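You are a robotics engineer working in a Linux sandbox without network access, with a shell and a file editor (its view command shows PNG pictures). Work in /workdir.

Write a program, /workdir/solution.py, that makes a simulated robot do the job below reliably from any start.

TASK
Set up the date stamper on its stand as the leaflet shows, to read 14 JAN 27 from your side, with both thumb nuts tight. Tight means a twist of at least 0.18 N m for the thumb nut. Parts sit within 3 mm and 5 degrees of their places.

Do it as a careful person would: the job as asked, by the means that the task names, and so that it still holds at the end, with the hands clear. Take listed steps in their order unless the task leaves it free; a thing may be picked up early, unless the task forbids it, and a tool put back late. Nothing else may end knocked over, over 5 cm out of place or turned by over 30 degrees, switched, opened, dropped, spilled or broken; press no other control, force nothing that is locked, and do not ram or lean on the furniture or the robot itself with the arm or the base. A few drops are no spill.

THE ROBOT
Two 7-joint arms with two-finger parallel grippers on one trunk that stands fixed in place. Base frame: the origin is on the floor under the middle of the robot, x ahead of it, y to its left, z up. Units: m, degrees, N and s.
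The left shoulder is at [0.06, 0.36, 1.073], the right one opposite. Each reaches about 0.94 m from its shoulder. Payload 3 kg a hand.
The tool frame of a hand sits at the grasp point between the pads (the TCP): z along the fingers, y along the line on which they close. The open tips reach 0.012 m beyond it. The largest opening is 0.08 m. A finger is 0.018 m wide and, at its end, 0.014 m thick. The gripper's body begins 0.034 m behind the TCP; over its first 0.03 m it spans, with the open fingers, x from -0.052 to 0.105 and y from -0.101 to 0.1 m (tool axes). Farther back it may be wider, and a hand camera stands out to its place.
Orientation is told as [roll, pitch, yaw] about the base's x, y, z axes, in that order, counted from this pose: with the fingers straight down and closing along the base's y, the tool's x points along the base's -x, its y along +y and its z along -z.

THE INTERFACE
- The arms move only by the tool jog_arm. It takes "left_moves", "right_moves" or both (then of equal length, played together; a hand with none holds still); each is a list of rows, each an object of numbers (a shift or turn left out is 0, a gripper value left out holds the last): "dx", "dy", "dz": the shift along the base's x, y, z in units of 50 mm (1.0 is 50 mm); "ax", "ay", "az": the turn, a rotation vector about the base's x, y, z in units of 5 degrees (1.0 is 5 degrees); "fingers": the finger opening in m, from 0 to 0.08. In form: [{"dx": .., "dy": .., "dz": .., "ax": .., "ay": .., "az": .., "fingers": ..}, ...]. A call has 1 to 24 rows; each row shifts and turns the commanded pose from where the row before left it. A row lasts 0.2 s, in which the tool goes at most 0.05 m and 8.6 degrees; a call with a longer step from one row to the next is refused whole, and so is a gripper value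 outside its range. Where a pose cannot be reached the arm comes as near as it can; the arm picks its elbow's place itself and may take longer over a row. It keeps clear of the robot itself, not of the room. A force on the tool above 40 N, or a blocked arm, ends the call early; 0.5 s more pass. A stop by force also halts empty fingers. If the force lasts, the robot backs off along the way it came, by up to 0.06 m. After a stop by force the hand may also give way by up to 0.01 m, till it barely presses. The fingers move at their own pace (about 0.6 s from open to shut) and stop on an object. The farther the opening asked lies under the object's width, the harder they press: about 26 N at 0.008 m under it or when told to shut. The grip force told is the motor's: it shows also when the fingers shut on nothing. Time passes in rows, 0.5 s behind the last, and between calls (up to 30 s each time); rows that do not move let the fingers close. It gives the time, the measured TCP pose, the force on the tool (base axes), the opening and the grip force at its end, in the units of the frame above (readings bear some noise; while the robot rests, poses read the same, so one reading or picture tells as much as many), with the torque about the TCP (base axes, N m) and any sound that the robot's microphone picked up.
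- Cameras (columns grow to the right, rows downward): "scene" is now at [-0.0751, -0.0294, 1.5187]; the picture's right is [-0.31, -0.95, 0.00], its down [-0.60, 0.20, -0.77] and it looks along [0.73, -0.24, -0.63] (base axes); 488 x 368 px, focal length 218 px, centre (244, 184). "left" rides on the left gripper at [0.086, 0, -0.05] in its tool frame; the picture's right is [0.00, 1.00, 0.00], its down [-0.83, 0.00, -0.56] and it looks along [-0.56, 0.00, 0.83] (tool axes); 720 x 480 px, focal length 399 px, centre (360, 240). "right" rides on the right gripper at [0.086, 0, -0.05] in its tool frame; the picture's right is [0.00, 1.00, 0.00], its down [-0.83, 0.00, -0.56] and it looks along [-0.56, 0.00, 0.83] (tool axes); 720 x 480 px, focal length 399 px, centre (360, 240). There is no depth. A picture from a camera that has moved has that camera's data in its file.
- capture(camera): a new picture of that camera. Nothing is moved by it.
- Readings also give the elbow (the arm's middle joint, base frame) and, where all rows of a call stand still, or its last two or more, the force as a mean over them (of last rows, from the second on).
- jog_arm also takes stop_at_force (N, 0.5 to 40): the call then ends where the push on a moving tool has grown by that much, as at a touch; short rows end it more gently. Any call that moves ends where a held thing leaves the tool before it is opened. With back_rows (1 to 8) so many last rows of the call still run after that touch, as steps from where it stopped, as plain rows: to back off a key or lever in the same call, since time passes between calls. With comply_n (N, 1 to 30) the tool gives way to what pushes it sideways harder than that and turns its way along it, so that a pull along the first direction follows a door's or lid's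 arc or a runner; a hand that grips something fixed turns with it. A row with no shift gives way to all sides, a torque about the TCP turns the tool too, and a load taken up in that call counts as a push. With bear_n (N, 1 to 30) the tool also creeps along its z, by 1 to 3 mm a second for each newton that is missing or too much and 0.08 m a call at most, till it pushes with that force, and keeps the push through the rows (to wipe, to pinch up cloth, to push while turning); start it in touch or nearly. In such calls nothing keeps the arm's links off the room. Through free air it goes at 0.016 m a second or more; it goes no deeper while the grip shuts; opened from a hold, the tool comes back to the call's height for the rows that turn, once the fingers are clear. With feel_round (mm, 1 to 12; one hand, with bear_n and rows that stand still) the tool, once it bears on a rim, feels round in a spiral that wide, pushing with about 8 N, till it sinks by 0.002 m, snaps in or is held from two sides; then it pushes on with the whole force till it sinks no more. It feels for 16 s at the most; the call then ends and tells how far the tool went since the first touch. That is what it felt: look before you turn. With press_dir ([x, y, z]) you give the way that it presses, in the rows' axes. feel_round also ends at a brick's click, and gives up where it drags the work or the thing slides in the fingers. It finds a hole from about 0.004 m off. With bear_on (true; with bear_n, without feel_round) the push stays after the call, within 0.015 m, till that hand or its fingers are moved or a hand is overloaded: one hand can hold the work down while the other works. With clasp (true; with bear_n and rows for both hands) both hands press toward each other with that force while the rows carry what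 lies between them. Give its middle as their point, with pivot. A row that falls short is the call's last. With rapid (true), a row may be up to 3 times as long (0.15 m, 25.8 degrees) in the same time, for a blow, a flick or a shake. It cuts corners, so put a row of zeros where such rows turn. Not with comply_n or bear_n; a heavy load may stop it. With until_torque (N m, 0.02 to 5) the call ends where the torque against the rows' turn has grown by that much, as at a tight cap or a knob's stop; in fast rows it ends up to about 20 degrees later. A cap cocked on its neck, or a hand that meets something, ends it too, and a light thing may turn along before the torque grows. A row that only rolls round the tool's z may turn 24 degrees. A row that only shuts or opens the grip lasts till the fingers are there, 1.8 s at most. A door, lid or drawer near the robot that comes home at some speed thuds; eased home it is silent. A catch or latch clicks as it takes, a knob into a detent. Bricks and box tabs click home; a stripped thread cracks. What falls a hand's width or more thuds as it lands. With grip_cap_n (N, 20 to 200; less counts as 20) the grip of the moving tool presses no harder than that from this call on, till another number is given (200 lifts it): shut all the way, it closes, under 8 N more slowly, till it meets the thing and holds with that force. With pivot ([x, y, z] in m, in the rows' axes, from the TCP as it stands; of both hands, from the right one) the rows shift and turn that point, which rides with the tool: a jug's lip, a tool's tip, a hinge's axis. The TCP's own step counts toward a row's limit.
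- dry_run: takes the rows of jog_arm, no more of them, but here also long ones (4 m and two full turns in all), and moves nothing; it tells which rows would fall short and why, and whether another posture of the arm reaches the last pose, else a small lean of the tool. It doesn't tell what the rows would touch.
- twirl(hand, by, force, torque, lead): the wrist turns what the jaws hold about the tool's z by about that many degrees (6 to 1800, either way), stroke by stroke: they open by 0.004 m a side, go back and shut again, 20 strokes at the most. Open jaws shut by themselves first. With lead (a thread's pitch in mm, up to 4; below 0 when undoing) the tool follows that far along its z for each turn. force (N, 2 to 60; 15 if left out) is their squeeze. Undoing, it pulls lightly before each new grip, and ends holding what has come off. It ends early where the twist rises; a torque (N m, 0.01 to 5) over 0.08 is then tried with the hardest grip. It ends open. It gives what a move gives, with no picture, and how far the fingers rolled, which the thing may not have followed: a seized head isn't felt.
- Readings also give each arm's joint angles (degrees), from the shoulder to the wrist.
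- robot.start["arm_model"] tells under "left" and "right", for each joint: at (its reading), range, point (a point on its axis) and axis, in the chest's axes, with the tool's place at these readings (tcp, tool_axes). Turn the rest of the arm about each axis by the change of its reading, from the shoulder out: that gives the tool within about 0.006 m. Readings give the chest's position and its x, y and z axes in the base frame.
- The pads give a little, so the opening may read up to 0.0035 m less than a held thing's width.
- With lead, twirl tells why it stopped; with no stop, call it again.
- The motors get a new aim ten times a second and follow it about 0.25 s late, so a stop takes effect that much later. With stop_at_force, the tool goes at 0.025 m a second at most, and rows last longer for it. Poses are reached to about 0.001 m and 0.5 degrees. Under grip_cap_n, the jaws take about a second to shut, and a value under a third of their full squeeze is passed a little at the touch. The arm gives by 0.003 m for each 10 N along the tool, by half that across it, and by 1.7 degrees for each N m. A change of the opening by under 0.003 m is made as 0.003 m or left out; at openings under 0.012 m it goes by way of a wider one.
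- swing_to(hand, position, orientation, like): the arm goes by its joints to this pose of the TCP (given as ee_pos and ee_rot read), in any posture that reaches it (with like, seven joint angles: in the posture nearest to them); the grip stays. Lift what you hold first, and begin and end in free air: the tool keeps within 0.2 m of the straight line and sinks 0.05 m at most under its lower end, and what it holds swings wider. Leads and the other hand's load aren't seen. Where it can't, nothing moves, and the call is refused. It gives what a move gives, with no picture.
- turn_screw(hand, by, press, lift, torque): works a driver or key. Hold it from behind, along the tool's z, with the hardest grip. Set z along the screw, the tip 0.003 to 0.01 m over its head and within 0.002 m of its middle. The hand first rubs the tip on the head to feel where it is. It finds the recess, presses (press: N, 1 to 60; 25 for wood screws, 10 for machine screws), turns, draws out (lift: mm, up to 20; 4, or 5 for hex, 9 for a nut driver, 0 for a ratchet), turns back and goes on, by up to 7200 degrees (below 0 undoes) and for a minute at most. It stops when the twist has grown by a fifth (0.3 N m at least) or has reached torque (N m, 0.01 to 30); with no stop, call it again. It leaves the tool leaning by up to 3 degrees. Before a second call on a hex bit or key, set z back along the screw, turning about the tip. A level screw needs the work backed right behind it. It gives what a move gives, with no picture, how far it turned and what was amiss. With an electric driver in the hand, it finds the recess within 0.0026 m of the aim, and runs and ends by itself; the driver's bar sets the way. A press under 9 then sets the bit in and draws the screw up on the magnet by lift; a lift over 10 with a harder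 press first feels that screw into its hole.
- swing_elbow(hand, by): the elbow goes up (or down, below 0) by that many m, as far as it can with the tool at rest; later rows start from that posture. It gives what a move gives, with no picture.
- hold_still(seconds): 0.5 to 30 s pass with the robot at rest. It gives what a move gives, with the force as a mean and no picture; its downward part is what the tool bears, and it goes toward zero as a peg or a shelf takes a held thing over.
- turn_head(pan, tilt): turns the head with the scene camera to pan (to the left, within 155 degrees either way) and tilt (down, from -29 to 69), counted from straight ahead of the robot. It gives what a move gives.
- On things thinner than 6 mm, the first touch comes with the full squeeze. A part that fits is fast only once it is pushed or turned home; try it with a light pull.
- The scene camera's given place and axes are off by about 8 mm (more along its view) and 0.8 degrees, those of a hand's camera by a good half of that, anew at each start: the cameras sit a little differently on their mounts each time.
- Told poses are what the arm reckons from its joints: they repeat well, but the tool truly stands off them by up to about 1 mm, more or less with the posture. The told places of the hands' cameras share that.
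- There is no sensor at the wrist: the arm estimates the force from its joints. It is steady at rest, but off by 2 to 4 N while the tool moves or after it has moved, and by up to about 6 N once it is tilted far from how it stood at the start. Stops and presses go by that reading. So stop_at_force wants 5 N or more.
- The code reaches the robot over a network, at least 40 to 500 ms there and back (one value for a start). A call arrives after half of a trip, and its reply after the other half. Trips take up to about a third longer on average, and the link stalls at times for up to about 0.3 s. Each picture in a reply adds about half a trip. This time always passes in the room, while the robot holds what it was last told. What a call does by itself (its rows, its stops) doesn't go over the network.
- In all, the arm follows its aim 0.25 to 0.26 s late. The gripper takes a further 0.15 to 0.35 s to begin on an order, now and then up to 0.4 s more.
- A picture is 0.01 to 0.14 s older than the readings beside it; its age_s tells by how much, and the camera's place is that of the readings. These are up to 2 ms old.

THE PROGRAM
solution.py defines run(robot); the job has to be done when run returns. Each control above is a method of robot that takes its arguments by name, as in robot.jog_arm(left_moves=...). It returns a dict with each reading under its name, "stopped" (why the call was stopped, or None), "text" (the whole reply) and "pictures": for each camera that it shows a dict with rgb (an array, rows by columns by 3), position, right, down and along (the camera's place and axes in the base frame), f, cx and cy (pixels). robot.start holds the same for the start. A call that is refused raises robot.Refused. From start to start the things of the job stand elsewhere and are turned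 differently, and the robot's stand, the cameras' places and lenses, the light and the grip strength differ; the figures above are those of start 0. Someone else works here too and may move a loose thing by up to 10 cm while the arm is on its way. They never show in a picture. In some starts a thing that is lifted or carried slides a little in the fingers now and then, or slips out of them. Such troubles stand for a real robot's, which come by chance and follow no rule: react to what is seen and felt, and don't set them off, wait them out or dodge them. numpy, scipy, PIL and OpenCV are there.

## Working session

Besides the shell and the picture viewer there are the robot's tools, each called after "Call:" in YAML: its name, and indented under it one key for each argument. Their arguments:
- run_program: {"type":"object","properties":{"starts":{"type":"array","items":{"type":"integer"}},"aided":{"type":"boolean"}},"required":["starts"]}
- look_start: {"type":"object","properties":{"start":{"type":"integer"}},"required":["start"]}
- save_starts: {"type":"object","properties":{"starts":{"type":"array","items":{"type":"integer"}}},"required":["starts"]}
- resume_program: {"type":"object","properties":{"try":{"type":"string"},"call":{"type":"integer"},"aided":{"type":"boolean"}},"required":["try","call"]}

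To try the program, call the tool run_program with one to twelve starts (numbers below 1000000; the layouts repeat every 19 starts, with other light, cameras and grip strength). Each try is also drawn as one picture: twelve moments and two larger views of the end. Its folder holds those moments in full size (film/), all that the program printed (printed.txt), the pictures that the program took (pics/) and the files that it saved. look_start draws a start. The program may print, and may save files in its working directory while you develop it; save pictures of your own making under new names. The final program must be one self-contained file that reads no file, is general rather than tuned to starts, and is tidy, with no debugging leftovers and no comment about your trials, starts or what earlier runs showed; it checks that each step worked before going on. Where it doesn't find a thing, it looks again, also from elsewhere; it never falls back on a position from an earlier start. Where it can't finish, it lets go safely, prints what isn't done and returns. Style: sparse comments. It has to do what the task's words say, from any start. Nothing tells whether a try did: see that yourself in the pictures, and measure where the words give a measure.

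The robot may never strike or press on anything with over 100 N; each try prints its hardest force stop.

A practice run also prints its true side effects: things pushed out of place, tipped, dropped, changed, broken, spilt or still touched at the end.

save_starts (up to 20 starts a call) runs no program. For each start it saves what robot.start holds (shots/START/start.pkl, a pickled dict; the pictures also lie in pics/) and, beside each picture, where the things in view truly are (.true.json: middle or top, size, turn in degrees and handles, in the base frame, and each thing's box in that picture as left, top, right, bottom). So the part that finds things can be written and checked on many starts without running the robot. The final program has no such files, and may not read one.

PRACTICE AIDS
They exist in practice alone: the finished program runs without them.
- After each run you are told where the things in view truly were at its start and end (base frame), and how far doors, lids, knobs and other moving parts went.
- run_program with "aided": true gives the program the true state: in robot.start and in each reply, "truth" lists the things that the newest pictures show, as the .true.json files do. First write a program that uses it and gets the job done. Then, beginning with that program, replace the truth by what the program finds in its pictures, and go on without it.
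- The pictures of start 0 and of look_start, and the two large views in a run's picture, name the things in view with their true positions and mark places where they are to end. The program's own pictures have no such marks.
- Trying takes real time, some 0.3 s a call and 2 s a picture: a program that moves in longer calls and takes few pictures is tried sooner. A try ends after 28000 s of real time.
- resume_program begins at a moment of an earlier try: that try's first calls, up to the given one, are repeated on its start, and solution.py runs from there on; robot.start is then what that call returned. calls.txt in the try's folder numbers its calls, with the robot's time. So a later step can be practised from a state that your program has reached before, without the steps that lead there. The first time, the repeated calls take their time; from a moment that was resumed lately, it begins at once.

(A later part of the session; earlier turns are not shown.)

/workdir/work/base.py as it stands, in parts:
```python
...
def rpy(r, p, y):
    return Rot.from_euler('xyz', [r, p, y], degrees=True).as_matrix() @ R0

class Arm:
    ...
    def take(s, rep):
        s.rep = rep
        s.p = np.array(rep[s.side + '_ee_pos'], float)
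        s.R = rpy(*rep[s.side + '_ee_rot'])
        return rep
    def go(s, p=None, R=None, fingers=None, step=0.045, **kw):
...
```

Call:
run_program:
  starts: [0,19]

```text
start 0: the program ran to its end; ended at 81 s after 59 calls; force stops 0; side effects: none; picture: runs/004_start0/film.png
truly, at the start (base frame, m): stamp stand middle [0.744, -0.331, 0.747], turned -93.0 degrees; type frame middle [0.605, -0.297, 0.752], turned -98.0 degrees; month block middle [0.589, -0.167, 0.745], turned 14.0 degrees; day block middle [0.79, -0.163, 0.745], turned 52.0 degrees; year block middle [0.633, 0.037, 0.745], turned 150.0 degrees; stamp handle middle [0.751, -0.576, 0.757], turned -56.0 degrees; thumb nut middle [0.619, -0.559, 0.736], turned 52.0 degrees; thumb nut middle [0.626, -0.442, 0.736], turned -9.0 degrees; year block middle [0.672, -0.04, 0.753], turned -90.0 degrees; month block middle [0.727, -0.095, 0.753], turned -90.0 degrees; day block middle [0.672, -0.15, 0.753], turned -90.0 degrees; type board middle [0.7, -0.095, 0.734], turned -90.0 degrees; timer knob middle [0.74, 0.12, 0.738], turned -55.0 degrees; pressing arm middle [0.625, 0.196, 0.751], turned -90.0 degrees; hinge pin middle [0.749, 0.21, 0.755], turned -90.0 degrees; pin rest middle [0.749, 0.21, 0.743], turned -90.0 degrees
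truly, at the end (base frame, m): stamp stand middle [0.744, -0.331, 0.747], turned -93.0 degrees; type frame middle [0.605, -0.297, 0.752], turned -98.0 degrees; month block middle [0.589, -0.167, 0.745], turned 14.0 degrees; day block middle [0.79, -0.163, 0.745], turned 52.0 degrees; year block middle [0.633, 0.037, 0.745], turned 150.0 degrees; stamp handle middle [0.751, -0.576, 0.757], turned -56.0 degrees; thumb nut middle [0.619, -0.559, 0.736], turned 52.0 degrees; thumb nut middle [0.626, -0.442, 0.736], turned -9.0 degrees; day block middle [0.672, -0.15, 0.753], turned -90.0 degrees; leaflet middle [0.924, -0.28, 0.863], turned -91.0 degrees; month block middle [0.727, -0.095, 0.753], turned -90.0 degrees; type board middle [0.7, -0.095, 0.734], turned -90.0 degrees; heating strip middle [0.62, 0.455, 0.748], turned -90.0 degrees; strip rest middle [0.62, 0.455, 0.738], turned -90.0 degrees; year block middle [0.672, -0.04, 0.753], turned -90.0 degrees
 0.82] -8 [ 0.6044 -0.2966  0.8197] [0.1, -0.1, -7.9] [16.2, 24.8, -8.9, 127.3, 8.1, 28.3, 8.9]
7 [0.64, -0.297, 0.83] -8 [ 0.6401 -0.2974  0.8306] [-0.1, 24.9, -7.9] [10.6, 38.4, -6.9, 97.1, 9.9, 69.5, 6.6]
8 [0.61, -0.24, 0.8] -8 [ 0.6103 -0.2395  0.7998] [0.1, 0.3, -8.2] [20.3, 29.3, -7.4, 123.4, 8.0, 28.0, 14.9]
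9 [0.589, -0.167, 0.79] -76 [ 0.5885 -0.1667  0.7896] [-0.3, -0.2, -75.9] [42.1, 32.6, -20.4, 122.4, 22.5, 28.9, 80.6]
10 [0.589, -0.167, 0.79] 14 [ 0.5885 -0.1672  0.7902] [0.1, 0.0, 14.0] [22.7, 30.2, -2.5, 123.5, 3.1, 26.3, 3.8]
11 [0.589, -0.167, 0.79] 104 [ 0.5885 -0.1663  0.7896] [0.2, 0.3, 104.1] [4.0, 31.5, 14.9, 122.7, -17.3, 27.9, -71.9]
12 [0.589, -0.167, 0.79] 150 [ 0.5888 -0.1671  0.7906] [0.0, -0.2, 150.2] [-5.9, 33.4, 24.1, 122.2, -26.8, 29.6, -111.9]
13 [0.589, -0.167, 0.85] 0 [ 0.5891 -0.1681  0.8499] [0.2, -0.2, -0.5] [22.0, 22.3, -2.0, 124.8, 1.6, 32.6, 19.3]
14 [0.744, -0.331, 0.82] 0 [ 0.7442 -0.3308  0.8192] [-0.2, 0.4, -0.1] [5.9, 42.8, -3.9, 94.0, 3.6, 43.8, 0.5]
15 [0.744, -0.27, 0.79] 0 [ 0.7437 -0.2706  0.79  ] [-0.1, -0.5, 0.2] [10.3, 46.4, -3.2, 92.6, 3.3, 40.6, 5.5]
16 [0.744, -0.3, 0.82] 60 [ 0.7441 -0.2992  0.8206] [-0.1, -0.1, 59.9] [-2.3, 43.0, 8.5, 93.9, -8.3, 43.6, -50.0]
17 [0.744, -0.36, 0.82] -60 [ 0.7435 -0.3616  0.82  ] [0.1, 0.1, -60.2] [13.6, 43.6, -15.7, 94.5, 15.7, 44.1, 50.8]
18 [0.75, -0.331, 0.85] 0 [ 0.7497 -0.3314  0.8502] [0.3, 20.1, 0.7] [4.6, 53.9, -3.8, 65.7, 3.8, 80.5, -0.1]
19 [0.751, -0.576, 0.85] 34 [ 0.7512 -0.5756  0.8504] [0.1, 0.1, 33.8] [-17.0, 46.1, -0.4, 82.4, 0.4, 51.7, -51.3]
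20 [0.751, -0.576, 0.8] 34 [ 0.7514 -0.5755  0.7999] [-0.1, -0.1, 33.8] [-17.1, 51.2, -0.3, 81.6, 0.3, 47.1, -51.3]
21 [0.751, -0.576, 0.83] -56 [ 0.7509 -0.5762  0.83  ] [0.0, 0.2, -56.1] [-4.7, 49.5, -16.4, 81.9, 16.3, 51.1, 30.1]
22 [0.619, -0.559, 0.8] 0 [ 0.6189 -0.5584  0.8011] [0.2, -0.3, 0.3] [-11.7, 32.5, -7.5, 117.2, 8.6, 30.6, -25.8]
23 [0.619, -0.559, 0.765] 0 [ 0.6193 -0.5595  0.7641] [-0.2, 0.2, 0.0] [-12.0, 37.5, -7.1, 115.4, 8.9, 27.7, -25.6]
24 [0.619, -0.559, 0.765] 90 [ 0.6192 -0.5598  0.766 ] [-0.1, -0.2, 89.9] [-31.2, 37.7, 10.8, 115.3, -13.7, 28.2, -100.4]
25 [0.66, -0.559, 0.79] 0 [ 0.6599 -0.5579  0.7894] [0.1, 25.4, -0.1] [-9.2, 51.1, -9.3, 81.6, 0.3, 72.2, -16.7]
26 [0.62, -0.5, 0.9] 0 [ 0.6197 -0.5001  0.9008] [-0.2, -0.5, 0.0] [-6.6, 18.3, -7.5, 121.7, 3.6, 39.6, -16.5]
27 [0.62, -0.45, 0.9] 0 [ 0.6203 -0.4501  0.8994] [0.1, 0.1, -0.1] [-3.1, 17.3, -6.1, 123.4, 2.9, 39.6, -11.1]

start 19: the program ran to its end; ended at 76 s after 59 calls; force stops 0; side effects: none; picture: runs/004_start19/film.png
truly, at the start (base frame, m): stamp stand middle [0.744, -0.331, 0.747], turned -93.0 degrees; type frame middle [0.605, -0.297, 0.752], turned -98.0 degrees; month block middle [0.589, -0.167, 0.745], turned 14.0 degrees; day block middle [0.79, -0.163, 0.745], turned 52.0 degrees; year block middle [0.633, 0.037, 0.745], turned 150.0 degrees; stamp handle middle [0.751, -0.576, 0.757], turned -56.0 degrees; thumb nut middle [0.619, -0.559, 0.736], turned 52.0 degrees; thumb nut middle [0.626, -0.442, 0.736], turned -9.0 degrees; year block middle [0.672, -0.04, 0.753], turned -90.0 degrees; pressing arm middle [0.625, 0.196, 0.751], turned -90.0 degrees; month block middle [0.727, -0.095, 0.753], turned -90.0 degrees; day block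 middle [0.672, -0.15, 0.753], turned -90.0 degrees; type board middle [0.7, -0.095, 0.734], turned -90.0 degrees; timer knob middle [0.74, 0.12, 0.738], turned -55.0 degrees; hinge pin middle [0.749, 0.21, 0.755], turned -90.0 degrees; pin rest middle [0.749, 0.21, 0.743], turned -90.0 degrees
truly, at the end (base frame, m): stamp stand middle [0.744, -0.331, 0.747], turned -93.0 degrees; type frame middle [0.605, -0.297, 0.752], turned -98.0 degrees; month block middle [0.589, -0.167, 0.745], turned 14.0 degrees; day block middle [0.79, -0.163, 0.745], turned 52.0 degrees; year block middle [0.633, 0.037, 0.745], turned 150.0 degrees; stamp handle middle [0.751, -0.576, 0.757], turned -56.0 degrees; thumb nut middle [0.619, -0.559, 0.736], turned 52.0 degrees; thumb nut middle [0.626, -0.442, 0.736], turned -9.0 degrees; day block middle [0.672, -0.15, 0.753], turned -90.0 degrees; leaflet middle [0.924, -0.28, 0.863], turned -91.0 degrees; month block middle [0.727, -0.095, 0.753], turned -90.0 degrees; type board middle [0.7, -0.095, 0.734], turned -90.0 degrees; heating strip middle [0.62, 0.455, 0.748], turned -90.0 degrees; strip rest middle [0.62, 0.455, 0.738], turned -90.0 degrees; year block middle [0.672, -0.04, 0.753], turned -90.0 degrees
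97, 0.82] -8 [ 0.6047 -0.2964  0.8204] [-0.2, 0.0, -8.0] [12.4, 24.6, -5.3, 127.2, 4.3, 28.4, 11.7]
7 [0.64, -0.297, 0.83] -8 [ 0.6399 -0.2974  0.8295] [0.4, 25.1, -7.4] [7.1, 38.4, -2.9, 97.2, 7.7, 69.3, 7.6]
8 [0.61, -0.24, 0.8] -8 [ 0.6097 -0.2395  0.7999] [0.0, -0.1, -8.4] [16.9, 29.0, -4.2, 123.7, 4.2, 27.3, 17.9]
9 [0.589, -0.167, 0.79] -76 [ 0.59   -0.167   0.7901] [0.0, 0.1, -76.0] [37.0, 31.7, -15.7, 122.7, 18.0, 27.8, 83.5]
10 [0.589, -0.167, 0.79] 14 [ 0.5877 -0.1664  0.7898] [-0.1, -0.3, 14.3] [18.6, 30.2, 1.5, 123.7, -2.1, 25.8, 7.4]
11 [0.589, -0.167, 0.79] 104 [ 0.5893 -0.1678  0.7898] [0.0, 0.4, 103.8] [1.2, 31.9, 17.4, 122.7, -20.4, 28.1, -69.5]
12 [0.589, -0.167, 0.79] 150 [ 0.5879 -0.1666  0.7898] [0.3, -0.1, 150.2] [-8.2, 34.2, 26.5, 121.9, -29.7, 30.5, -109.8]
13 [0.589, -0.167, 0.85] 0 [ 0.5905 -0.1671  0.851 ] [-0.3, -0.2, -0.5] [18.4, 22.4, 1.7, 124.4, -1.9, 33.2, 21.9]
14 [0.744, -0.331, 0.82] 0 [ 0.744  -0.3313  0.8197] [-0.2, 0.2, 0.4] [2.9, 42.5, -0.6, 94.3, 0.3, 43.4, 1.9]
15 [0.744, -0.27, 0.79] 0 [ 0.7441 -0.2709  0.7901] [0.2, 0.1, -0.2] [7.4, 46.5, 0.0, 92.1, 0.3, 41.5, 7.4]
16 [0.744, -0.3, 0.82] 60 [ 0.7443 -0.2987  0.8195] [-0.2, -0.2, 60.2] [-4.8, 43.4, 11.4, 93.9, -11.3, 43.6, -48.4]
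17 [0.744, -0.36, 0.82] -60 [ 0.7443 -0.3597  0.8195] [0.5, 0.0, -60.3] [10.1, 42.9, -11.6, 94.9, 11.9, 42.9, 53.2]
18 [0.75, -0.331, 0.85] 0 [ 0.7501 -0.3311  0.8502] [-0.1, 20.1, 0.4] [2.3, 54.0, -0.1, 65.6, 0.6, 80.6, 1.6]
19 [0.751, -0.576, 0.85] 34 [ 0.751  -0.5745  0.8499] [0.3, 0.0, 34.0] [-19.9, 46.2, 3.4, 82.5, -2.9, 51.5, -49.8]
20 [0.751, -0.576, 0.8] 34 [ 0.751  -0.5771  0.8011] [-0.2, -0.2, 33.7] [-19.8, 51.0, 3.0, 81.8, -3.2, 47.0, -49.4]
21 [0.751, -0.576, 0.83] -56 [ 0.751  -0.5757  0.8291] [-0.2, 0.3, -55.7] [-7.0, 49.2, -13.4, 81.7, 13.0, 51.0, 31.5]
22 [0.619, -0.559, 0.8] 0 [ 0.6185 -0.5587  0.7998] [0.2, -0.5, 0.4] [-16.7, 32.3, -2.9, 117.4, 3.8, 30.0, -22.7]
23 [0.619, -0.559, 0.765] 0 [ 0.6191 -0.5586  0.7657] [-0.1, 0.3, -0.4] [-16.2, 37.1, -3.1, 115.5, 3.7, 27.7, -21.6]
24 [0.619, -0.559, 0.765] 90 [ 0.6193 -0.5592  0.764 ] [0.0, 0.2, 90.0] [-34.7, 38.5, 14.2, 115.0, -18.9, 28.6, -96.9]
25 [0.66, -0.559, 0.79] 0 [ 0.6597 -0.5586  0.7897] [0.1, 24.9, 0.0] [-12.3, 50.4, -5.3, 82.2, -2.9, 71.5, -15.1]
26 [0.62, -0.5, 0.9] 0 [ 0.6203 -0.5009  0.8992] [0.1, 0.1, -0.2] [-11.6, 18.6, -2.6, 121.2, 1.5, 40.3, -14.9]
27 [0.62, -0.45, 0.9] 0 [ 0.6202 -0.4499  0.9012] [0.0, 0.0, 0.2] [-7.9, 16.9, -1.2, 123.5, 0.6, 39.6, -9.8]
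```

```bash
cd /workdir; head -8 runs/004_start0/printed.txt | cut -c1-700; cat > work/u.py <<'EOF'
import cv2, pickle, numpy as np, glob, os, sys
def load(f): return pickle.load(open(f,'rb'))
def sheet(ims, cols, out, scale=1.0):
    ims=[cv2.resize(np.ascontiguousarray(i),None,fx=scale,fy=scale,interpolation=cv2.INTER_AREA if scale<1 else cv2.INTER_CUBIC) if scale!=1 else i for i in ims]
    h=max(i.shape[0] for i in ims); w=max(i.shape[1] for i in ims)
    ims=[np.pad(i,((0,h-i.shape[0]),(0,w-i.shape[1]),(0,0))) for i in ims]
    while len(ims)%cols: ims.append(np.zeros_like(ims[0]))
    cv2.imwrite(out,np.vstack([np.hstack(ims[r:r+cols]) for r in range(0,len(ims),cols)])[:,:,::-1])
EOF
cd work; python3 -c "
from u import *
g=lambda s,k:load(f'../runs/004_start{s}/v{k:02d}.pkl')['pic']['rgb'][::-1,::-1]
sheet([g(19,k) for k in (4,5,6,8,7,27)],2,'v0.png')
sheet([g(19,k) for k in (9,10,11,12,15,18)],2,'v1.png')
sheet([g(19,k) for k in (19,20,21,23,25,26)],2,'v2.png')
"
```

```text
right hand would fall short: row 1 (row 1: the arm is stretched; short by 0.067 m and 0.0 degrees; no clear posture reaches the last pose from here)
dict_keys(['stopped', 'text', 'every row is in reach', 'pictures']) every row is in reach
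0 [0.66, -0.3, 0.95] 0 [ 0.6594 -0.3002  0.9493] [-0.1, 0.3, 0.0] [0.7, 17.5, 5.2, 114.1, -2.1, 48.7, 7.1]
1 [0.66, -0.3, 0.95] -70 [ 0.6605 -0.3004  0.9515] [0.2, -0.2, -70.1] [9.3, 17.3, -3.8, 114.2, 1.3, 48.3, 75.0]
2 [0.66, -0.3, 0.95] 70 [ 0.6609 -0.3002  0.9495] [0.1, 0.1, 70.1] [-7.3, 18.1, 13.7, 113.8, -5.6, 48.8, -60.6]
3 [0.66, -0.3, 0.95] 150 [ 0.6602 -0.3     0.9492] [0.1, -0.1, 149.8] [-17.3, 19.1, 24.3, 113.9, -10.2, 49.2, -137.3]
4 [0.605, -0.297, 0.82] 170 [ 0.6048 -0.2962  0.8207] [-0.4, -0.1, 170.2] [-18.2, 26.8, 23.3, 126.6, -20.0, 30.0, -149.8]
5 [0.605, -0.297, 0.82] 82 [ 0.6049 -0.298   0.8189] [0.1, 0.0, 81.8] [-1.1, 24.9, 7.1, 127.2, -6.3, 28.4, -70.9]
```

View /workdir/work/v0.png

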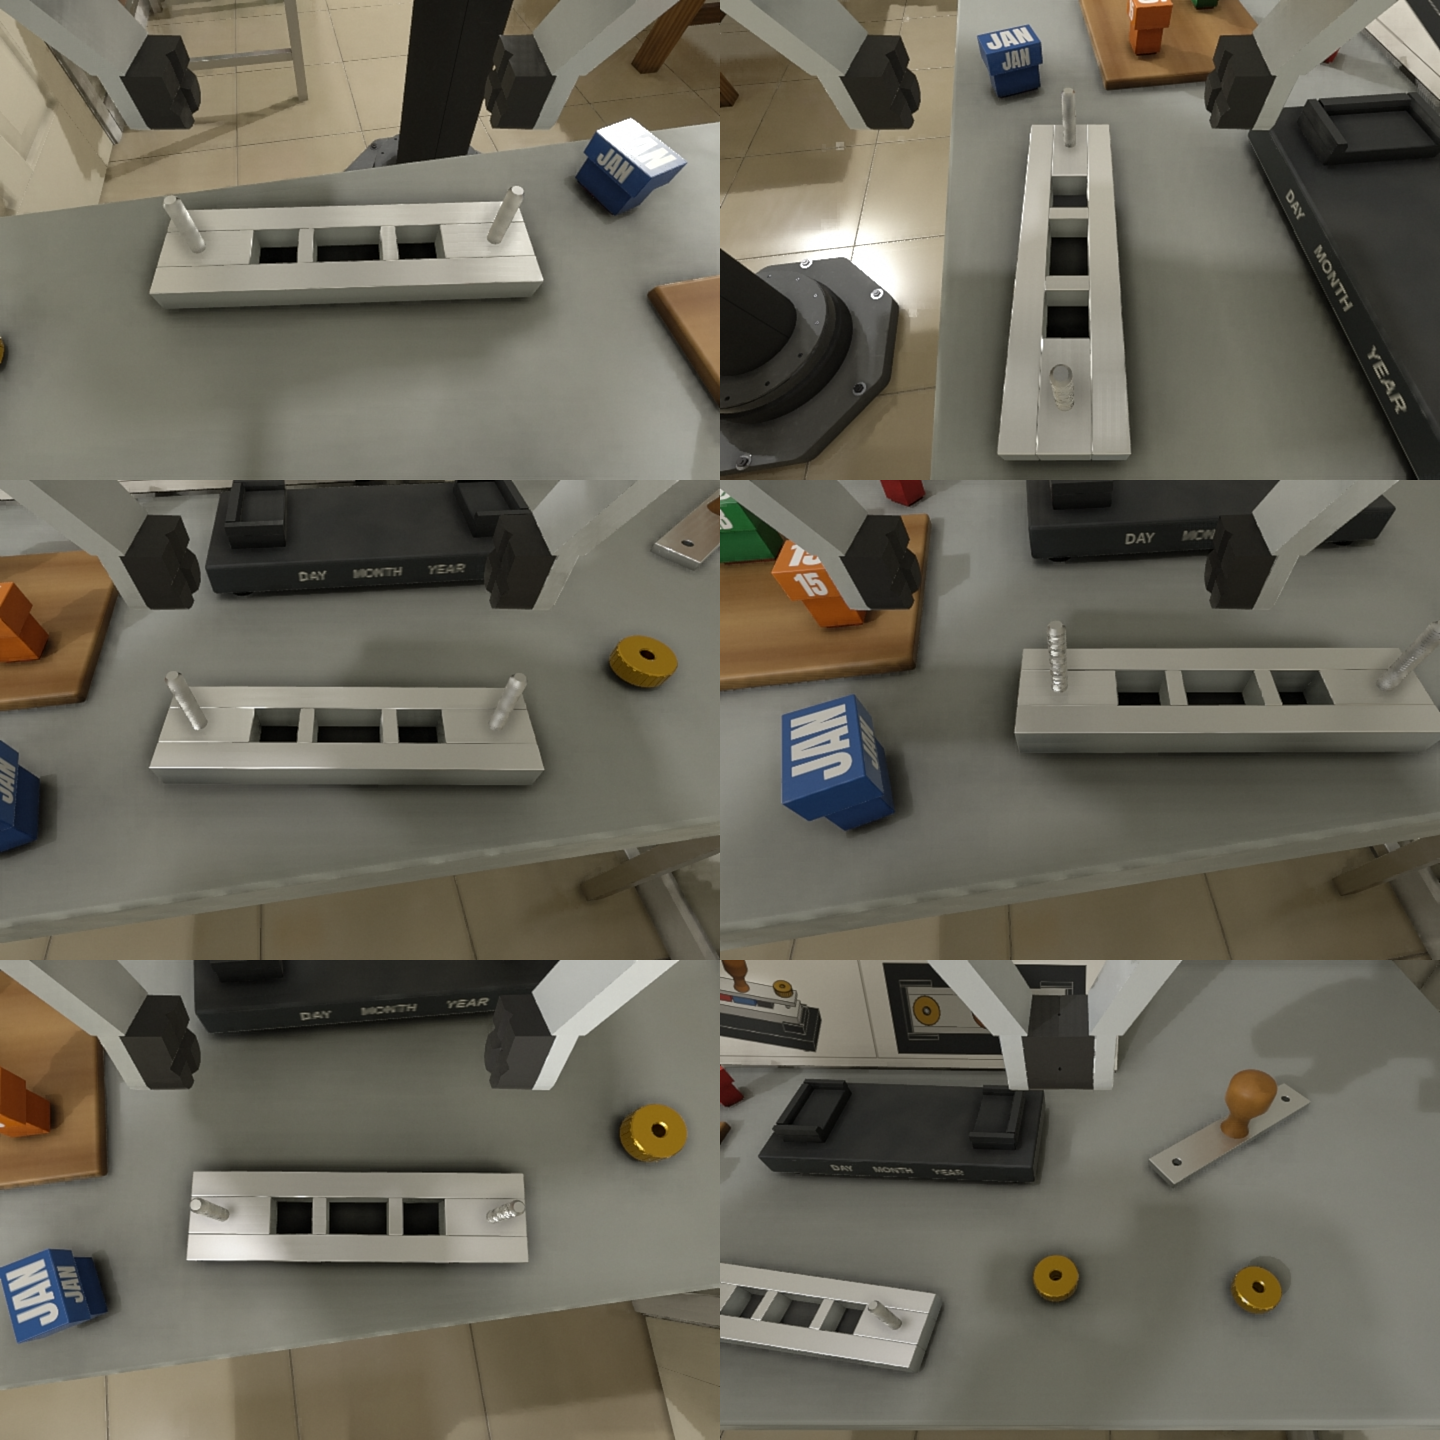

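View /workdir/work/v1.png

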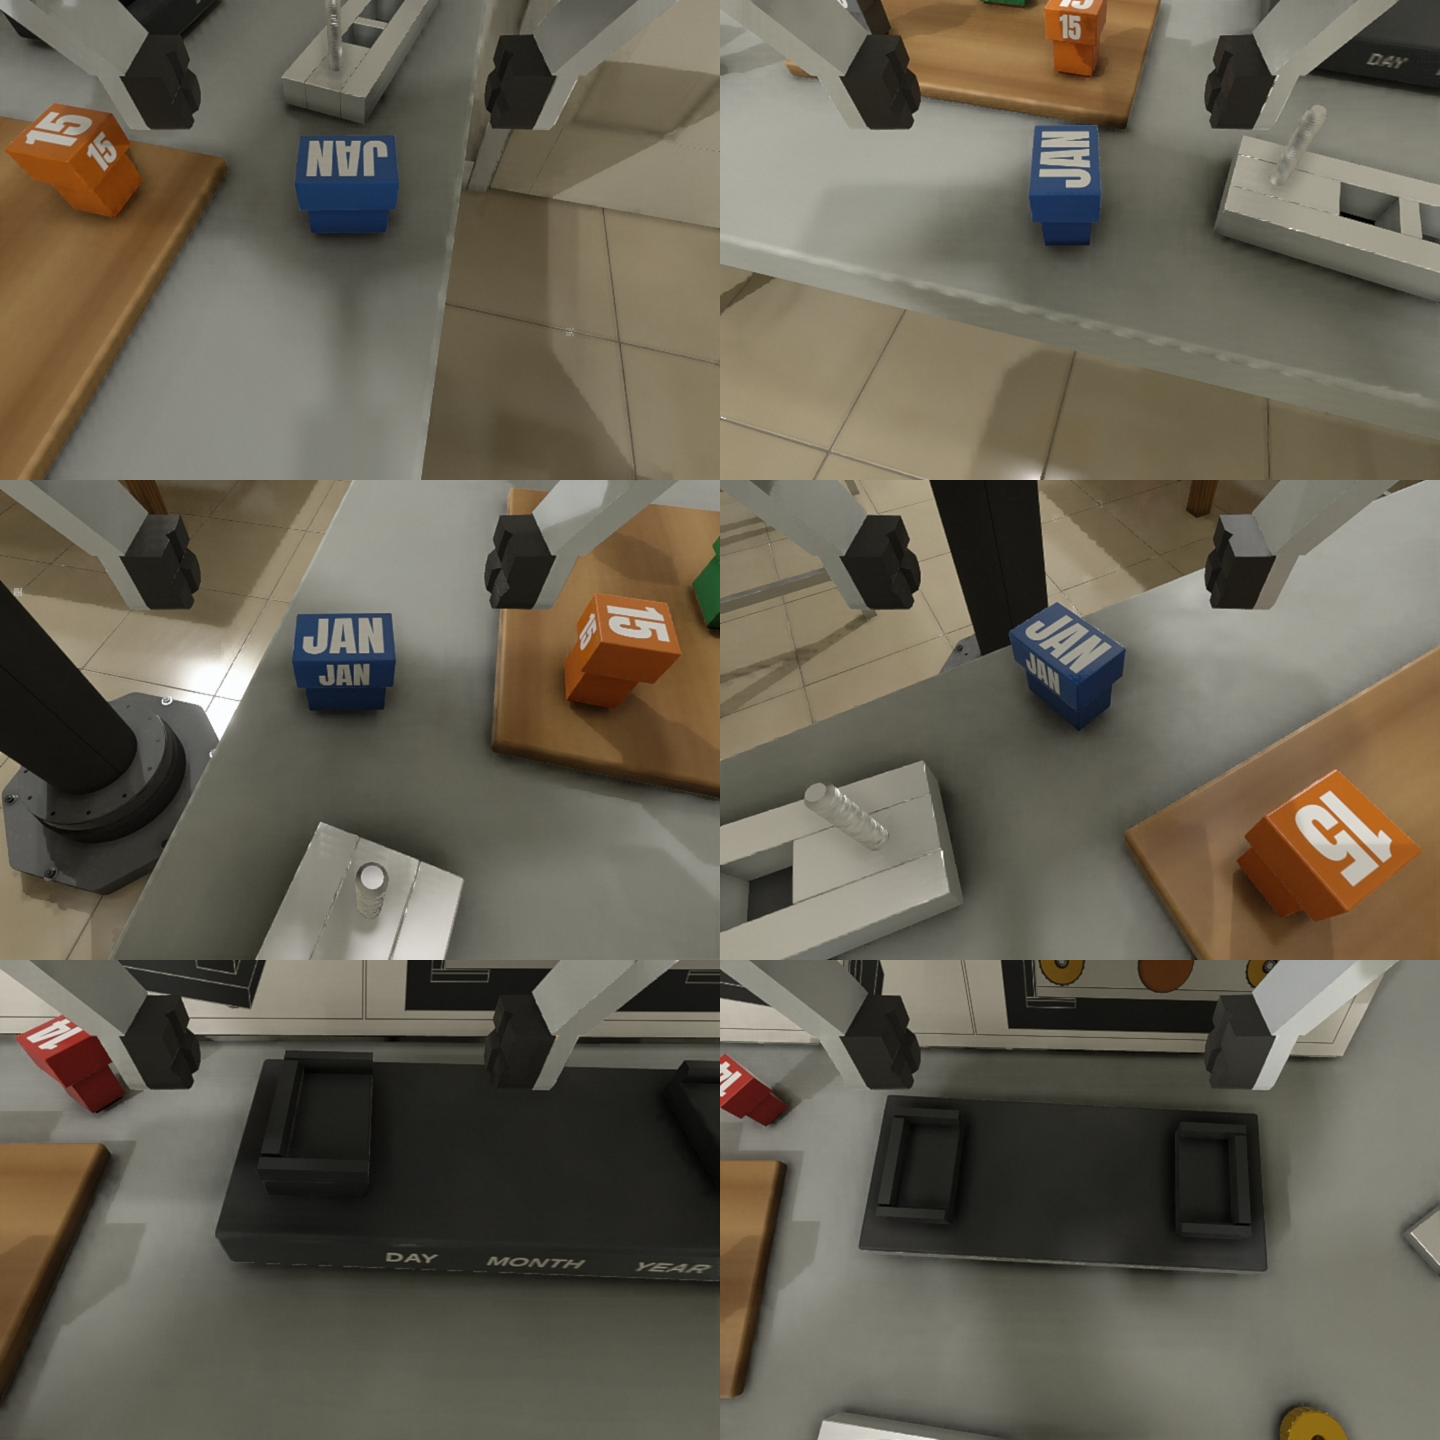

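View /workdir/work/v2.png

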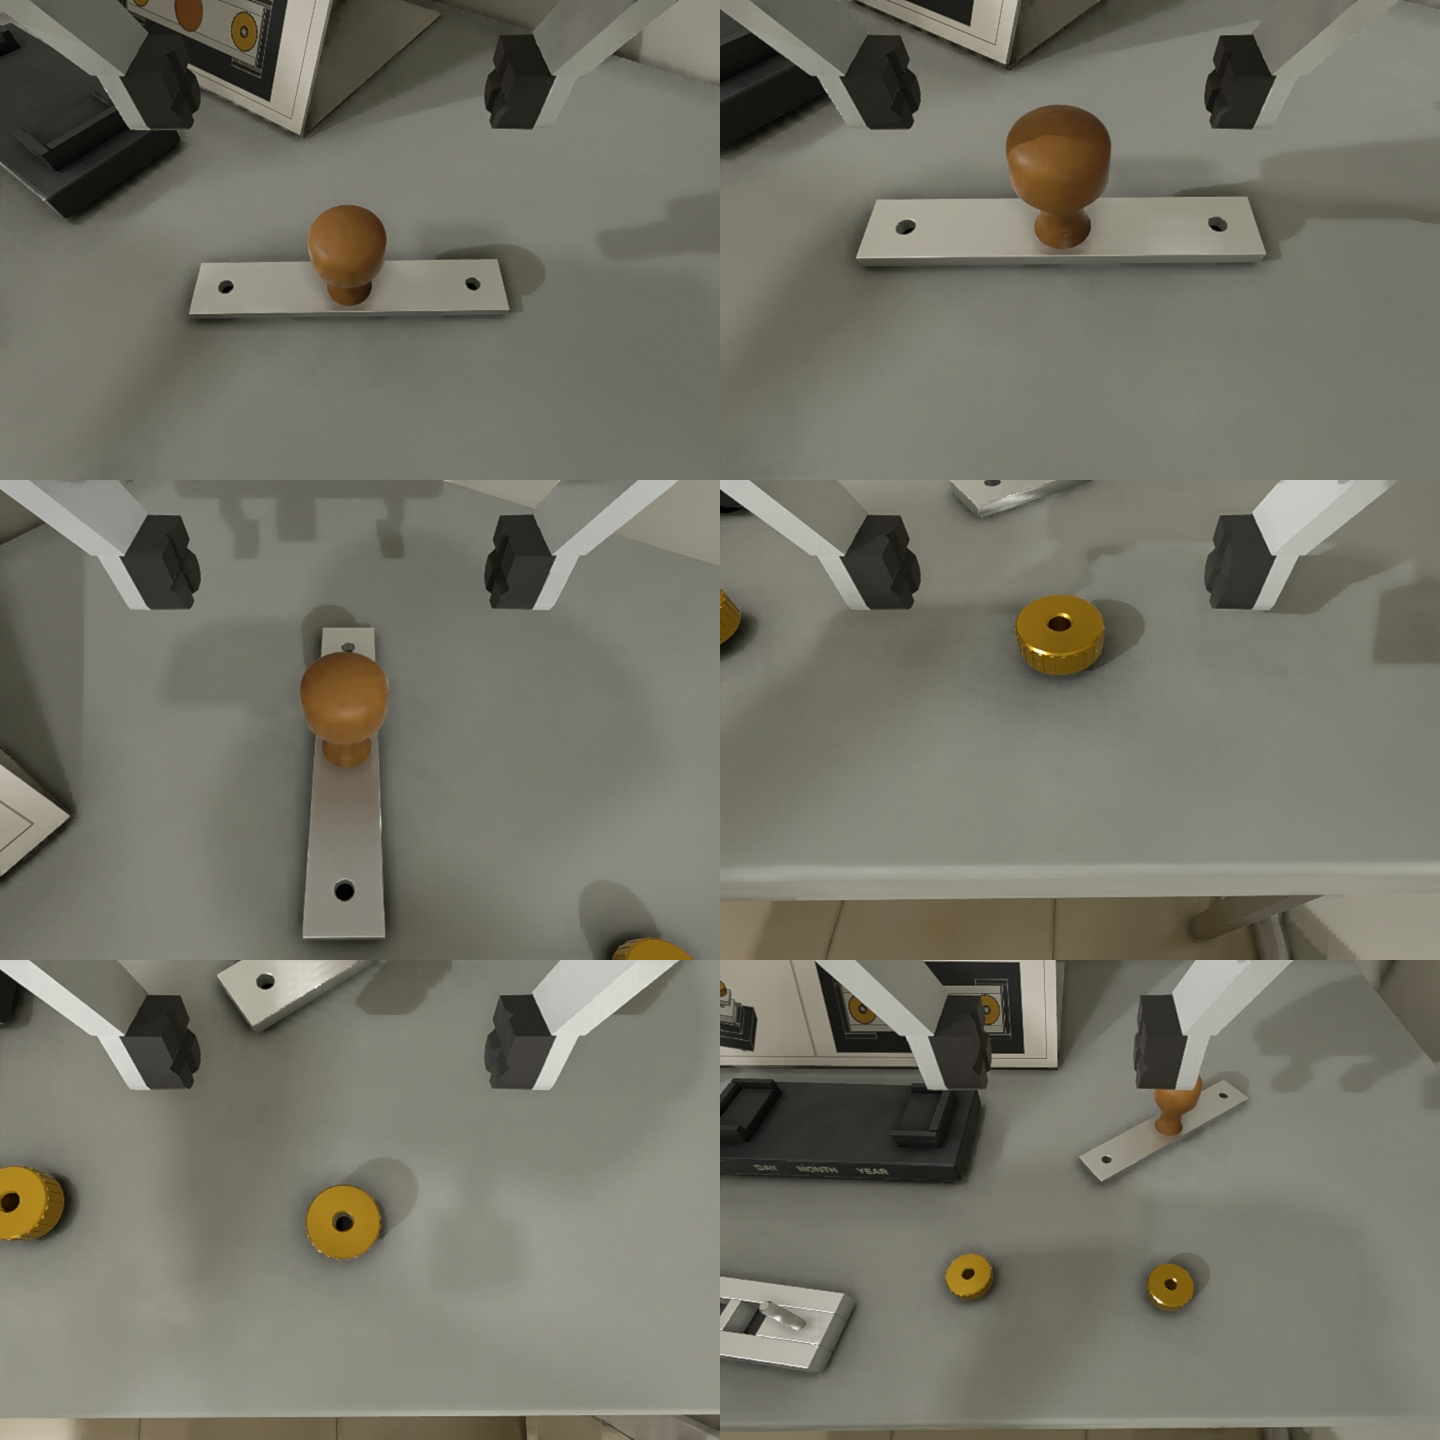

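```bash
cd /workdir/work; cat > t1.py <<'EOF'
from u import *
from scipy.spatial.transform import Rotation as Rot
np.set_printoptions(precision=2,suppress=True,linewidth=150)
for s in (0,19):
  for k in range(0,28,3):
    d=load(f'../runs/004_start{s}/v{k:02d}.pkl'); p=d['pic']
    Rc=np.c_[p['right'],p['down'],p['along']]
    Rm=d['R'].T@Rc
    print(s,k,1000*d['R'].T@(p['position']-d['p']), Rot.from_matrix(Rm).as_euler('xyz',degrees=True), p['age_s'])
EOF
python3 t1.py
```

```text
0 0 [ 85.66   0.91 -49.35] [-34.45   0.05  90.02] 0.045
0 3 [ 86.28  -0.43 -49.95] [-34.22  -0.07  90.1 ] 0.022
0 6 [ 85.58   1.22 -49.75] [-34.21   0.02  90.17] 0.016
0 9 [ 87.23   1.07 -50.11] [-34.1    0.11  90.08] 0.032
0 12 [ 86.39  -1.17 -49.9 ] [-34.16  -0.06  90.25] 0.023
0 15 [ 85.56   1.91 -50.15] [-34.29   0.11  89.99] 0.016
0 18 [ 85.34   1.83 -49.9 ] [-34.29   0.09  90.2 ] 0.047
0 21 [ 86.84   1.37 -49.7 ] [-34.32   0.14  89.96] 0.027
0 24 [ 84.33  -1.43 -49.59] [-34.1    0.03  89.93] 0.021
0 27 [ 85.49   1.04 -49.85] [-34.27  -0.05  90.04] 0.043
19 0 [ 88.19   0.11 -48.85] [-34.3    0.12  89.97] 0.021
19 3 [ 84.92   1.3  -49.51] [-34.15  -0.12  90.07] 0.021
19 6 [ 87.54  -0.96 -49.6 ] [-34.28   0.07  89.86] 0.05
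19 9 [ 86.65  -2.02 -49.05] [-34.16   0.06  89.88] 0.03
19 12 [ 85.6    1.77 -49.14] [-34.21  -0.14  90.07] 0.027
19 15 [ 88.09   0.37 -49.45] [-34.32   0.13  89.93] 0.049
19 18 [ 87.73  -0.33 -48.83] [-34.32   0.04  90.05] 0.043
19 21 [ 86.65  -1.89 -49.54] [-34.29   0.2   90.06] 0.035
19 24 [ 87.17   1.8  -49.2 ] [-34.3   -0.06  90.07] 0.041
19 27 [ 88.1   -0.59 -49.6 ] [-34.32   0.07  89.98] 0.027
```

```bash
cd /workdir && cat work/base.py > solution.py; cat >> solution.py <<'EOF'

def run(robot):
    a = Arm(robot, 'right'); l = Arm(robot, 'left')
    l.go([0.40, 0.40, 1.10])
    a.take(l.rep)
    k = 0
    def view(p, yaw, pitch=0, f=None, roll=0):
        nonlocal k
        r0 = a.go(p, rpy(roll, pitch, yaw), fingers=f)
        r1 = a.take(robot.hold_still(seconds=1.0))
        pic = robot.capture(camera='right')['pictures']['right']
        r2 = a.take(robot.hold_still(seconds=0.5))
        pickle.dump(dict(pic=pic, p=a.p, R=a.R, reps=[r0, r1, r2], goal=(p, yaw, pitch, roll), model=robot.start['arm_model']), open('v%02d.pkl' % k, 'wb')); k += 1
    for p in ([0.66, -0.25, 0.95], [0.72, -0.25, 0.95], [0.72, -0.32, 0.95], [0.72, -0.32, 0.89], [0.72, -0.2, 0.89], [0.64, -0.2, 0.85], [0.64, -0.3, 0.85]): view(p, 0)
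    for yaw in (-60, -30, 30, 60, 90): view([0.70, -0.25, 0.93], yaw)
    view([0.70, -0.25, 0.93], 0, -20)
    view([0.70, -0.25, 0.93], 0, 20)
    view([0.70, -0.25, 0.93], 0, 0, roll=20)
    view([0.70, -0.25, 0.93], 0, 0, roll=-20)
    for yaw in (-30, 0, 30, 70): view([0.70, -0.15, 0.83], yaw)
    view([0.70, -0.25, 0.93], 0, 0, 0.04)
    view([0.70, -0.25, 0.93], 0, 0, 0.0)
EOF
```

```text
(no output)
```

Call:
run_program:
  starts: [19]

```text
start 19: the program ran to its end; ended at 106 s after 89 calls; force stops 0; side effects: none; picture: runs/005_start19/film.png
truly, at the start (base frame, m): stamp stand middle [0.744, -0.331, 0.747], turned -93.0 degrees; type frame middle [0.605, -0.297, 0.752], turned -98.0 degrees; month block middle [0.589, -0.167, 0.745], turned 14.0 degrees; day block middle [0.79, -0.163, 0.745], turned 52.0 degrees; year block middle [0.633, 0.037, 0.745], turned 150.0 degrees; stamp handle middle [0.751, -0.576, 0.757], turned -56.0 degrees; thumb nut middle [0.619, -0.559, 0.736], turned 52.0 degrees; thumb nut middle [0.626, -0.442, 0.736], turned -9.0 degrees; year block middle [0.672, -0.04, 0.753], turned -90.0 degrees; pressing arm middle [0.625, 0.196, 0.751], turned -90.0 degrees; month block middle [0.727, -0.095, 0.753], turned -90.0 degrees; day block middle [0.672, -0.15, 0.753], turned -90.0 degrees; type board middle [0.7, -0.095, 0.734], turned -90.0 degrees; timer knob middle [0.74, 0.12, 0.738], turned -55.0 degrees; hinge pin middle [0.749, 0.21, 0.755], turned -90.0 degrees; pin rest middle [0.749, 0.21, 0.743], turned -90.0 degrees
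truly, at the end (base frame, m): stamp stand middle [0.744, -0.331, 0.747], turned -93.0 degrees; type frame middle [0.605, -0.297, 0.752], turned -98.0 degrees; month block middle [0.589, -0.167, 0.745], turned 14.0 degrees; day block middle [0.79, -0.163, 0.745], turned 52.0 degrees; year block middle [0.633, 0.037, 0.745], turned 150.0 degrees; stamp handle middle [0.751, -0.576, 0.757], turned -56.0 degrees; thumb nut middle [0.626, -0.442, 0.736], turned -9.0 degrees; day block middle [0.672, -0.15, 0.753], turned -90.0 degrees; month block middle [0.727, -0.095, 0.753], turned -90.0 degrees; leaflet middle [0.924, -0.28, 0.863], turned -91.0 degrees; type board middle [0.7, -0.095, 0.734], turned -90.0 degrees; year block middle [0.672, -0.04, 0.753], turned -90.0 degrees; heating strip middle [0.62, 0.455, 0.748], turned -90.0 degrees; timer knob middle [0.74, 0.12, 0.738], turned -55.0 degrees; strip rest middle [0.62, 0.455, 0.738], turned -90.0 degrees
```

```bash
cd /workdir/work; cat > t1.py <<'EOF'
from u import *
from base import rpy
from scipy.spatial.transform import Rotation as Rot
np.set_printoptions(precision=2,suppress=True,linewidth=170)
def fk(m,q,rep):
    R=np.array(m['tool_axes']).T; p=np.array(m['tcp'])
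    for i in range(6,-1,-1):
        ax=np.array(m['axis'][i]); ax/=np.linalg.norm(ax); Q=Rot.from_rotvec(ax*np.radians(q[i]-m['at'][i])).as_matrix(); o=np.array(m['point'][i])
        p=o+Q@(p-o); R=Q@R
    return p+np.array(rep['chest position']),R
for f in sorted(glob.glob('../runs/005_start19/v*.pkl')):
    d=load(f); p=d['pic']
    Rc=np.c_[p['right'],p['down'],p['along']]
    Rm=d['R'].T@Rc
    P=np.array([r['right_ee_pos'] for r in d['reps']])
    pf,Rf=fk(d['model']['right'],d['reps'][2]['right_joint angles'],d['reps'][2])
    print(f[-6:-4],((P-d['goal'][0])*1000).ravel(),'cam',1000*(p['position']-d['p']-d['R']@[0.086,0,-0.05]), Rot.from_matrix(Rm).as_euler('xyz',degrees=True),'fk',1000*(pf-d['p']))
EOF
python3 t1.py
```

```text
00 [ 0.3  0.3 -0.1  0.1 -0.2 -0.2  0.1 -0.1 -0.2] cam [-2.1  -0.31 -0.5 ] [-34.34   0.06  90.02] fk [ 0.08 -0.1  -0.22]
01 [ 0.2  0.1  0.6 -0.3  0.   0.2 -0.3 -0.1  0.1] cam [-1.43 -0.56 -0.5 ] [-34.28   0.06  89.98] fk [ 0.06 -0.53 -0.27]
02 [ 0.   0.1  0.9 -0.1  0.   0.4 -0.1  0.   0.4] cam [-1.67 -0.57 -0.6 ] [-34.31   0.05  89.99] fk [ 0.12 -0.15 -0.77]
03 [ 0.2 -0.1  0.3  0.2 -0.1  0.2  0.2 -0.1  0.2] cam [-1.87 -0.57 -0.6 ] [-34.32   0.04  90.02] fk [ 0.31 -0.85 -0.27]
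04 [-0.4  0.1 -0.7 -0.5  0.2 -0.6 -0.5  0.2 -0.6] cam [-1.74 -0.51 -0.35] [-34.35   0.07  90.02] fk [-0.31 -0.04 -0.76]
05 [ 0.2  0.1  0.3  0.4 -0.1  0.3  0.4 -0.1  0.4] cam [-2.08 -0.43 -0.6 ] [-34.28   0.05  89.96] fk [-0.4   0.04 -0.63]
06 [-0.4 -0.6  0.4 -0.2 -0.1  0.3 -0.2 -0.2  0.4] cam [-1.81 -0.45 -0.35] [-34.26   0.05  89.95] fk [-0.38 -0.23 -0.69]
07 [-0.1  0.2 -0.5 -0.2  0.2 -0.3 -0.2  0.2 -0.3] cam [-1.8  -0.28 -0.5 ] [-34.2    0.09  90.02] fk [ 0.3   0.45 -0.1 ]
08 [-0.6 -0.6  0.4 -0.6 -0.3  0.5 -0.6 -0.3  0.5] cam [-1.94 -0.38 -0.55] [-34.25   0.09  90.  ] fk [0.36 0.12 0.42]
09 [ 0.6 -0.1 -0.1  0.6 -0.1 -0.1  0.6 -0.1 -0.1] cam [-2.11 -0.39 -0.45] [-34.31   0.04  90.02] fk [-0.35  0.57  0.07]
10 [-0.3 -0.4 -0.4 -0.3 -0.4 -0.4 -0.3 -0.4 -0.4] cam [-1.57 -0.39 -0.25] [-34.28  -0.05  89.94] fk [ 0.4  -0.96 -0.33]
11 [-0.3  0.1 -0.6 -0.3  0.  -0.5 -0.3  0.  -0.6] cam [-1.51 -0.59 -0.45] [-34.25  -0.12  90.  ] fk [-0.24 -0.08  0.07]
12 [0.6 0.5 1.3 0.6 0.6 1.2 0.6 0.5 1.2] cam [-2.19 -0.53 -0.57] [-34.3    0.04  89.99] fk [ 0.02 -0.94 -0.58]
13 [-0.6  0.3  0.9 -0.4 -0.1  0.2 -0.4  0.   0.2] cam [-1.65 -0.89 -0.29] [-34.34   0.08  90.01] fk [0.2  0.58 0.49]
14 [ 0.   0.   0.3 -0.1 -0.2  0.  -0.1 -0.2  0. ] cam [-1.84 -0.41 -0.54] [-34.31   0.02  89.96] fk [0.59 0.12 0.44]
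15 [ 0.3 -0.4  0.7  0.1 -0.4  0.6  0.2 -0.4  0.6] cam [-1.76 -0.37 -0.5 ] [-34.3    0.02  90.03] fk [-0.02  0.34 -0.8 ]
16 [ 0.4  0.1 -0.5  0.2  0.6 -0.2  0.2  0.6 -0.2] cam [-1.93 -0.72 -0.4 ] [-34.25   0.11  89.98] fk [ 0.03 -0.36 -0.59]
17 [-0.3 -0.1 -1.1 -0.3  0.  -1.  -0.3  0.  -1. ] cam [-1.83 -0.9  -0.1 ] [-34.29   0.07  90.01] fk [ 0.5  -0.49  0.35]
18 [-0.2 -0.3  0.8 -0.2 -0.4  0.7 -0.2 -0.4  0.7] cam [-1.81 -0.8  -0.2 ] [-34.34  -0.03  90.02] fk [-0.09  0.23  0.29]
19 [0.2 0.5 0.5 0.2 0.5 0.5 0.2 0.5 0.5] cam [-2.07 -0.55 -0.55] [-34.33  -0.12  90.03] fk [0.13 0.   0.17]
20 [ 0.1 -0.1  0.   0.2 -0.1 -0.2  0.2 -0.1 -0.1] cam [-1.98 -0.44 -0.4 ] [-34.34   0.04  89.96] fk [0.13 0.04 0.46]
21 [ 0.2 -0.1 -0.1  0.2 -0.1 -0.1  0.2 -0.1 -0.1] cam [-1.98 -0.44 -0.4 ] [-34.34   0.03  89.96] fk [0.13 0.04 0.46]
```

```bash
cd /workdir/work; cat > ba.py <<'EOF'
from u import *
from scipy.spatial.transform import Rotation as Rot
from scipy.optimize import least_squares
from scipy.sparse import lil_matrix
np.set_printoptions(precision=2,suppress=True,linewidth=170)
MT=np.array([0.086,0,-0.05]); MR=Rot.from_euler('xyz',[-34.28,0,90],degrees=True).as_matrix()
def tracks(D):
    sift=cv2.SIFT_create(contrastThreshold=0.02,enable_precise_upscale=True)
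    K=[]
    for d in D:
        g=cv2.cvtColor(d['pic']['rgb'],cv2.COLOR_RGB2GRAY)
        m=np.full(g.shape,255,np.uint8); m[345:]=0
        kp,de=sift.detectAndCompute(g,m)
        keep=[i for i,k in enumerate(kp) if k.size<8]
        K.append((np.array([kp[i].pt for i in keep]),de[keep]))
    bf=cv2.BFMatcher()
    pairs=[]
    for i in range(len(D)):
        for j in range(i+1,len(D)):
            ms=[m for m,n in bf.knnMatch(K[i][1],K[j][1],k=2) if m.distance<0.7*n.distance]
            if len(ms)<8: continue
            a=K[i][0][[m.queryIdx for m in ms]]; b=K[j][0][[m.trainIdx for m in ms]]
            pairs.append((i,j,a,b))
    return pairs
def told(d,mode):
    p=d['pic']; Rc=np.c_[p['right'],p['down'],p['along']]; Rc=Rot.from_matrix(Rc).as_matrix()
    if mode=='cam': R=Rc@MR.T; return p['position']-R@MT,R
    return d['p'],d['R']
def epi(C,pairs,f,c,k1=0):
    out=[]
    for i,j,a,b in pairs:
        a=(a-c)/f; b=(b-c)/f
        a=a*(1+k1*(a**2).sum(1,keepdims=True)); b=b*(1+k1*(b**2).sum(1,keepdims=True))
        ra=np.c_[a,np.ones(len(a))]@C[i][1].T; rb=np.c_[b,np.ones(len(b))]@C[j][1].T
        t=C[j][0]-C[i][0]
        na=np.cross(t,ra); nb=np.cross(t,rb)
        e=(na*rb).sum(1)
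        out.append(f*e/np.sqrt(((na@C[j][1])[:,:2]**2).sum(1)+((nb@C[i][1])[:,:2]**2).sum(1)))
    return out
if __name__=='__main__':
    D=[load(f) for f in sorted(glob.glob(sys.argv[1]+'/v*.pkl'))][:20]
    pairs=tracks(D)
    for mode in ('cam','tool'):
      T=[told(d,mode) for d in D]
      for free in (0,1,2):
        def cams(x):
            C=[]
            for k,(p,R) in enumerate(T):
                if free==2:
                    e=x[10+6*k:16+6*k]; p=p+e[:3]*1e-3; R=Rot.from_rotvec(np.radians(e[3:])).as_matrix()@R
                C.append((p+R@(MT+x[:3]*1e-3),R@Rot.from_rotvec(np.radians(x[3:6])).as_matrix()@MR))
            return C
        def E(x,P):
            on=free>0
            return epi(cams(x),P,399.2+x[6]*on,np.array([359.5,239.5])+x[7:9]*on,x[9]*0.01*on)
        def res(x,P):
            r=np.concatenate(E(x,P))
            return np.r_[r,x[6:10]*1e-2,(x[10:].reshape(-1,6)/[.5,.5,.5,.1,.1,.1]).ravel()*0.3]
        x=np.zeros(10+(6*len(T) if free==2 else 0))
        if free: x[:6]=x0
        P=pairs
        for th in (12,3,1.5):
            P=[(i,j,a[abs(e)<th],b[abs(e)<th]) for (i,j,a,b),e in zip(pairs,E(x,pairs))]
            x=least_squares(res,x,args=(P,),loss='soft_l1',f_scale=0.4,max_nfev=15).x
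        x0=x[:6]; r=np.concatenate(E(x,P))
        print(mode,free,len(r),'med',np.median(abs(r)).round(3),x[:10], 'nuis',x[10:].reshape(-1,6).std(0) if free==2 else '')
EOF
time python3 ba.py ../runs/005_start19
```

```text
cam 0 4655 med 0.261 [ 3.82 -3.94 -8.2   0.16 -0.19  0.21  0.    0.    0.    0.  ] nuis 
cam 1 4667 med 0.253 [ 4.01 -4.05 -8.84  0.04 -0.27  0.14  0.65  0.89  0.94 -0.35] nuis 
cam 2 4694 med 0.155 [ 3.78 -4.22 -7.49  0.2  -0.33  0.14 -0.78 -0.25  0.58 -0.02] nuis [0.38 0.31 0.37 0.11 0.14 0.07]
tool 0 4657 med 0.262 [ 3.95 -4.39 -8.72  0.1  -0.17  0.17  0.    0.    0.    0.  ] nuis 
tool 1 4652 med 0.259 [ 3.88 -4.43 -8.72  0.13 -0.17  0.19 -0.35 -0.35  0.06 -0.08] nuis 
tool 2 4701 med 0.16 [ 3.79 -4.41 -7.86  0.11 -0.19  0.15 -0.86 -0.08  0.51 -0.03] nuis [0.35 0.23 0.3  0.12 0.17 0.08]
real	1m57.767s
user	2m5.673s
sys	0m0.556s
```

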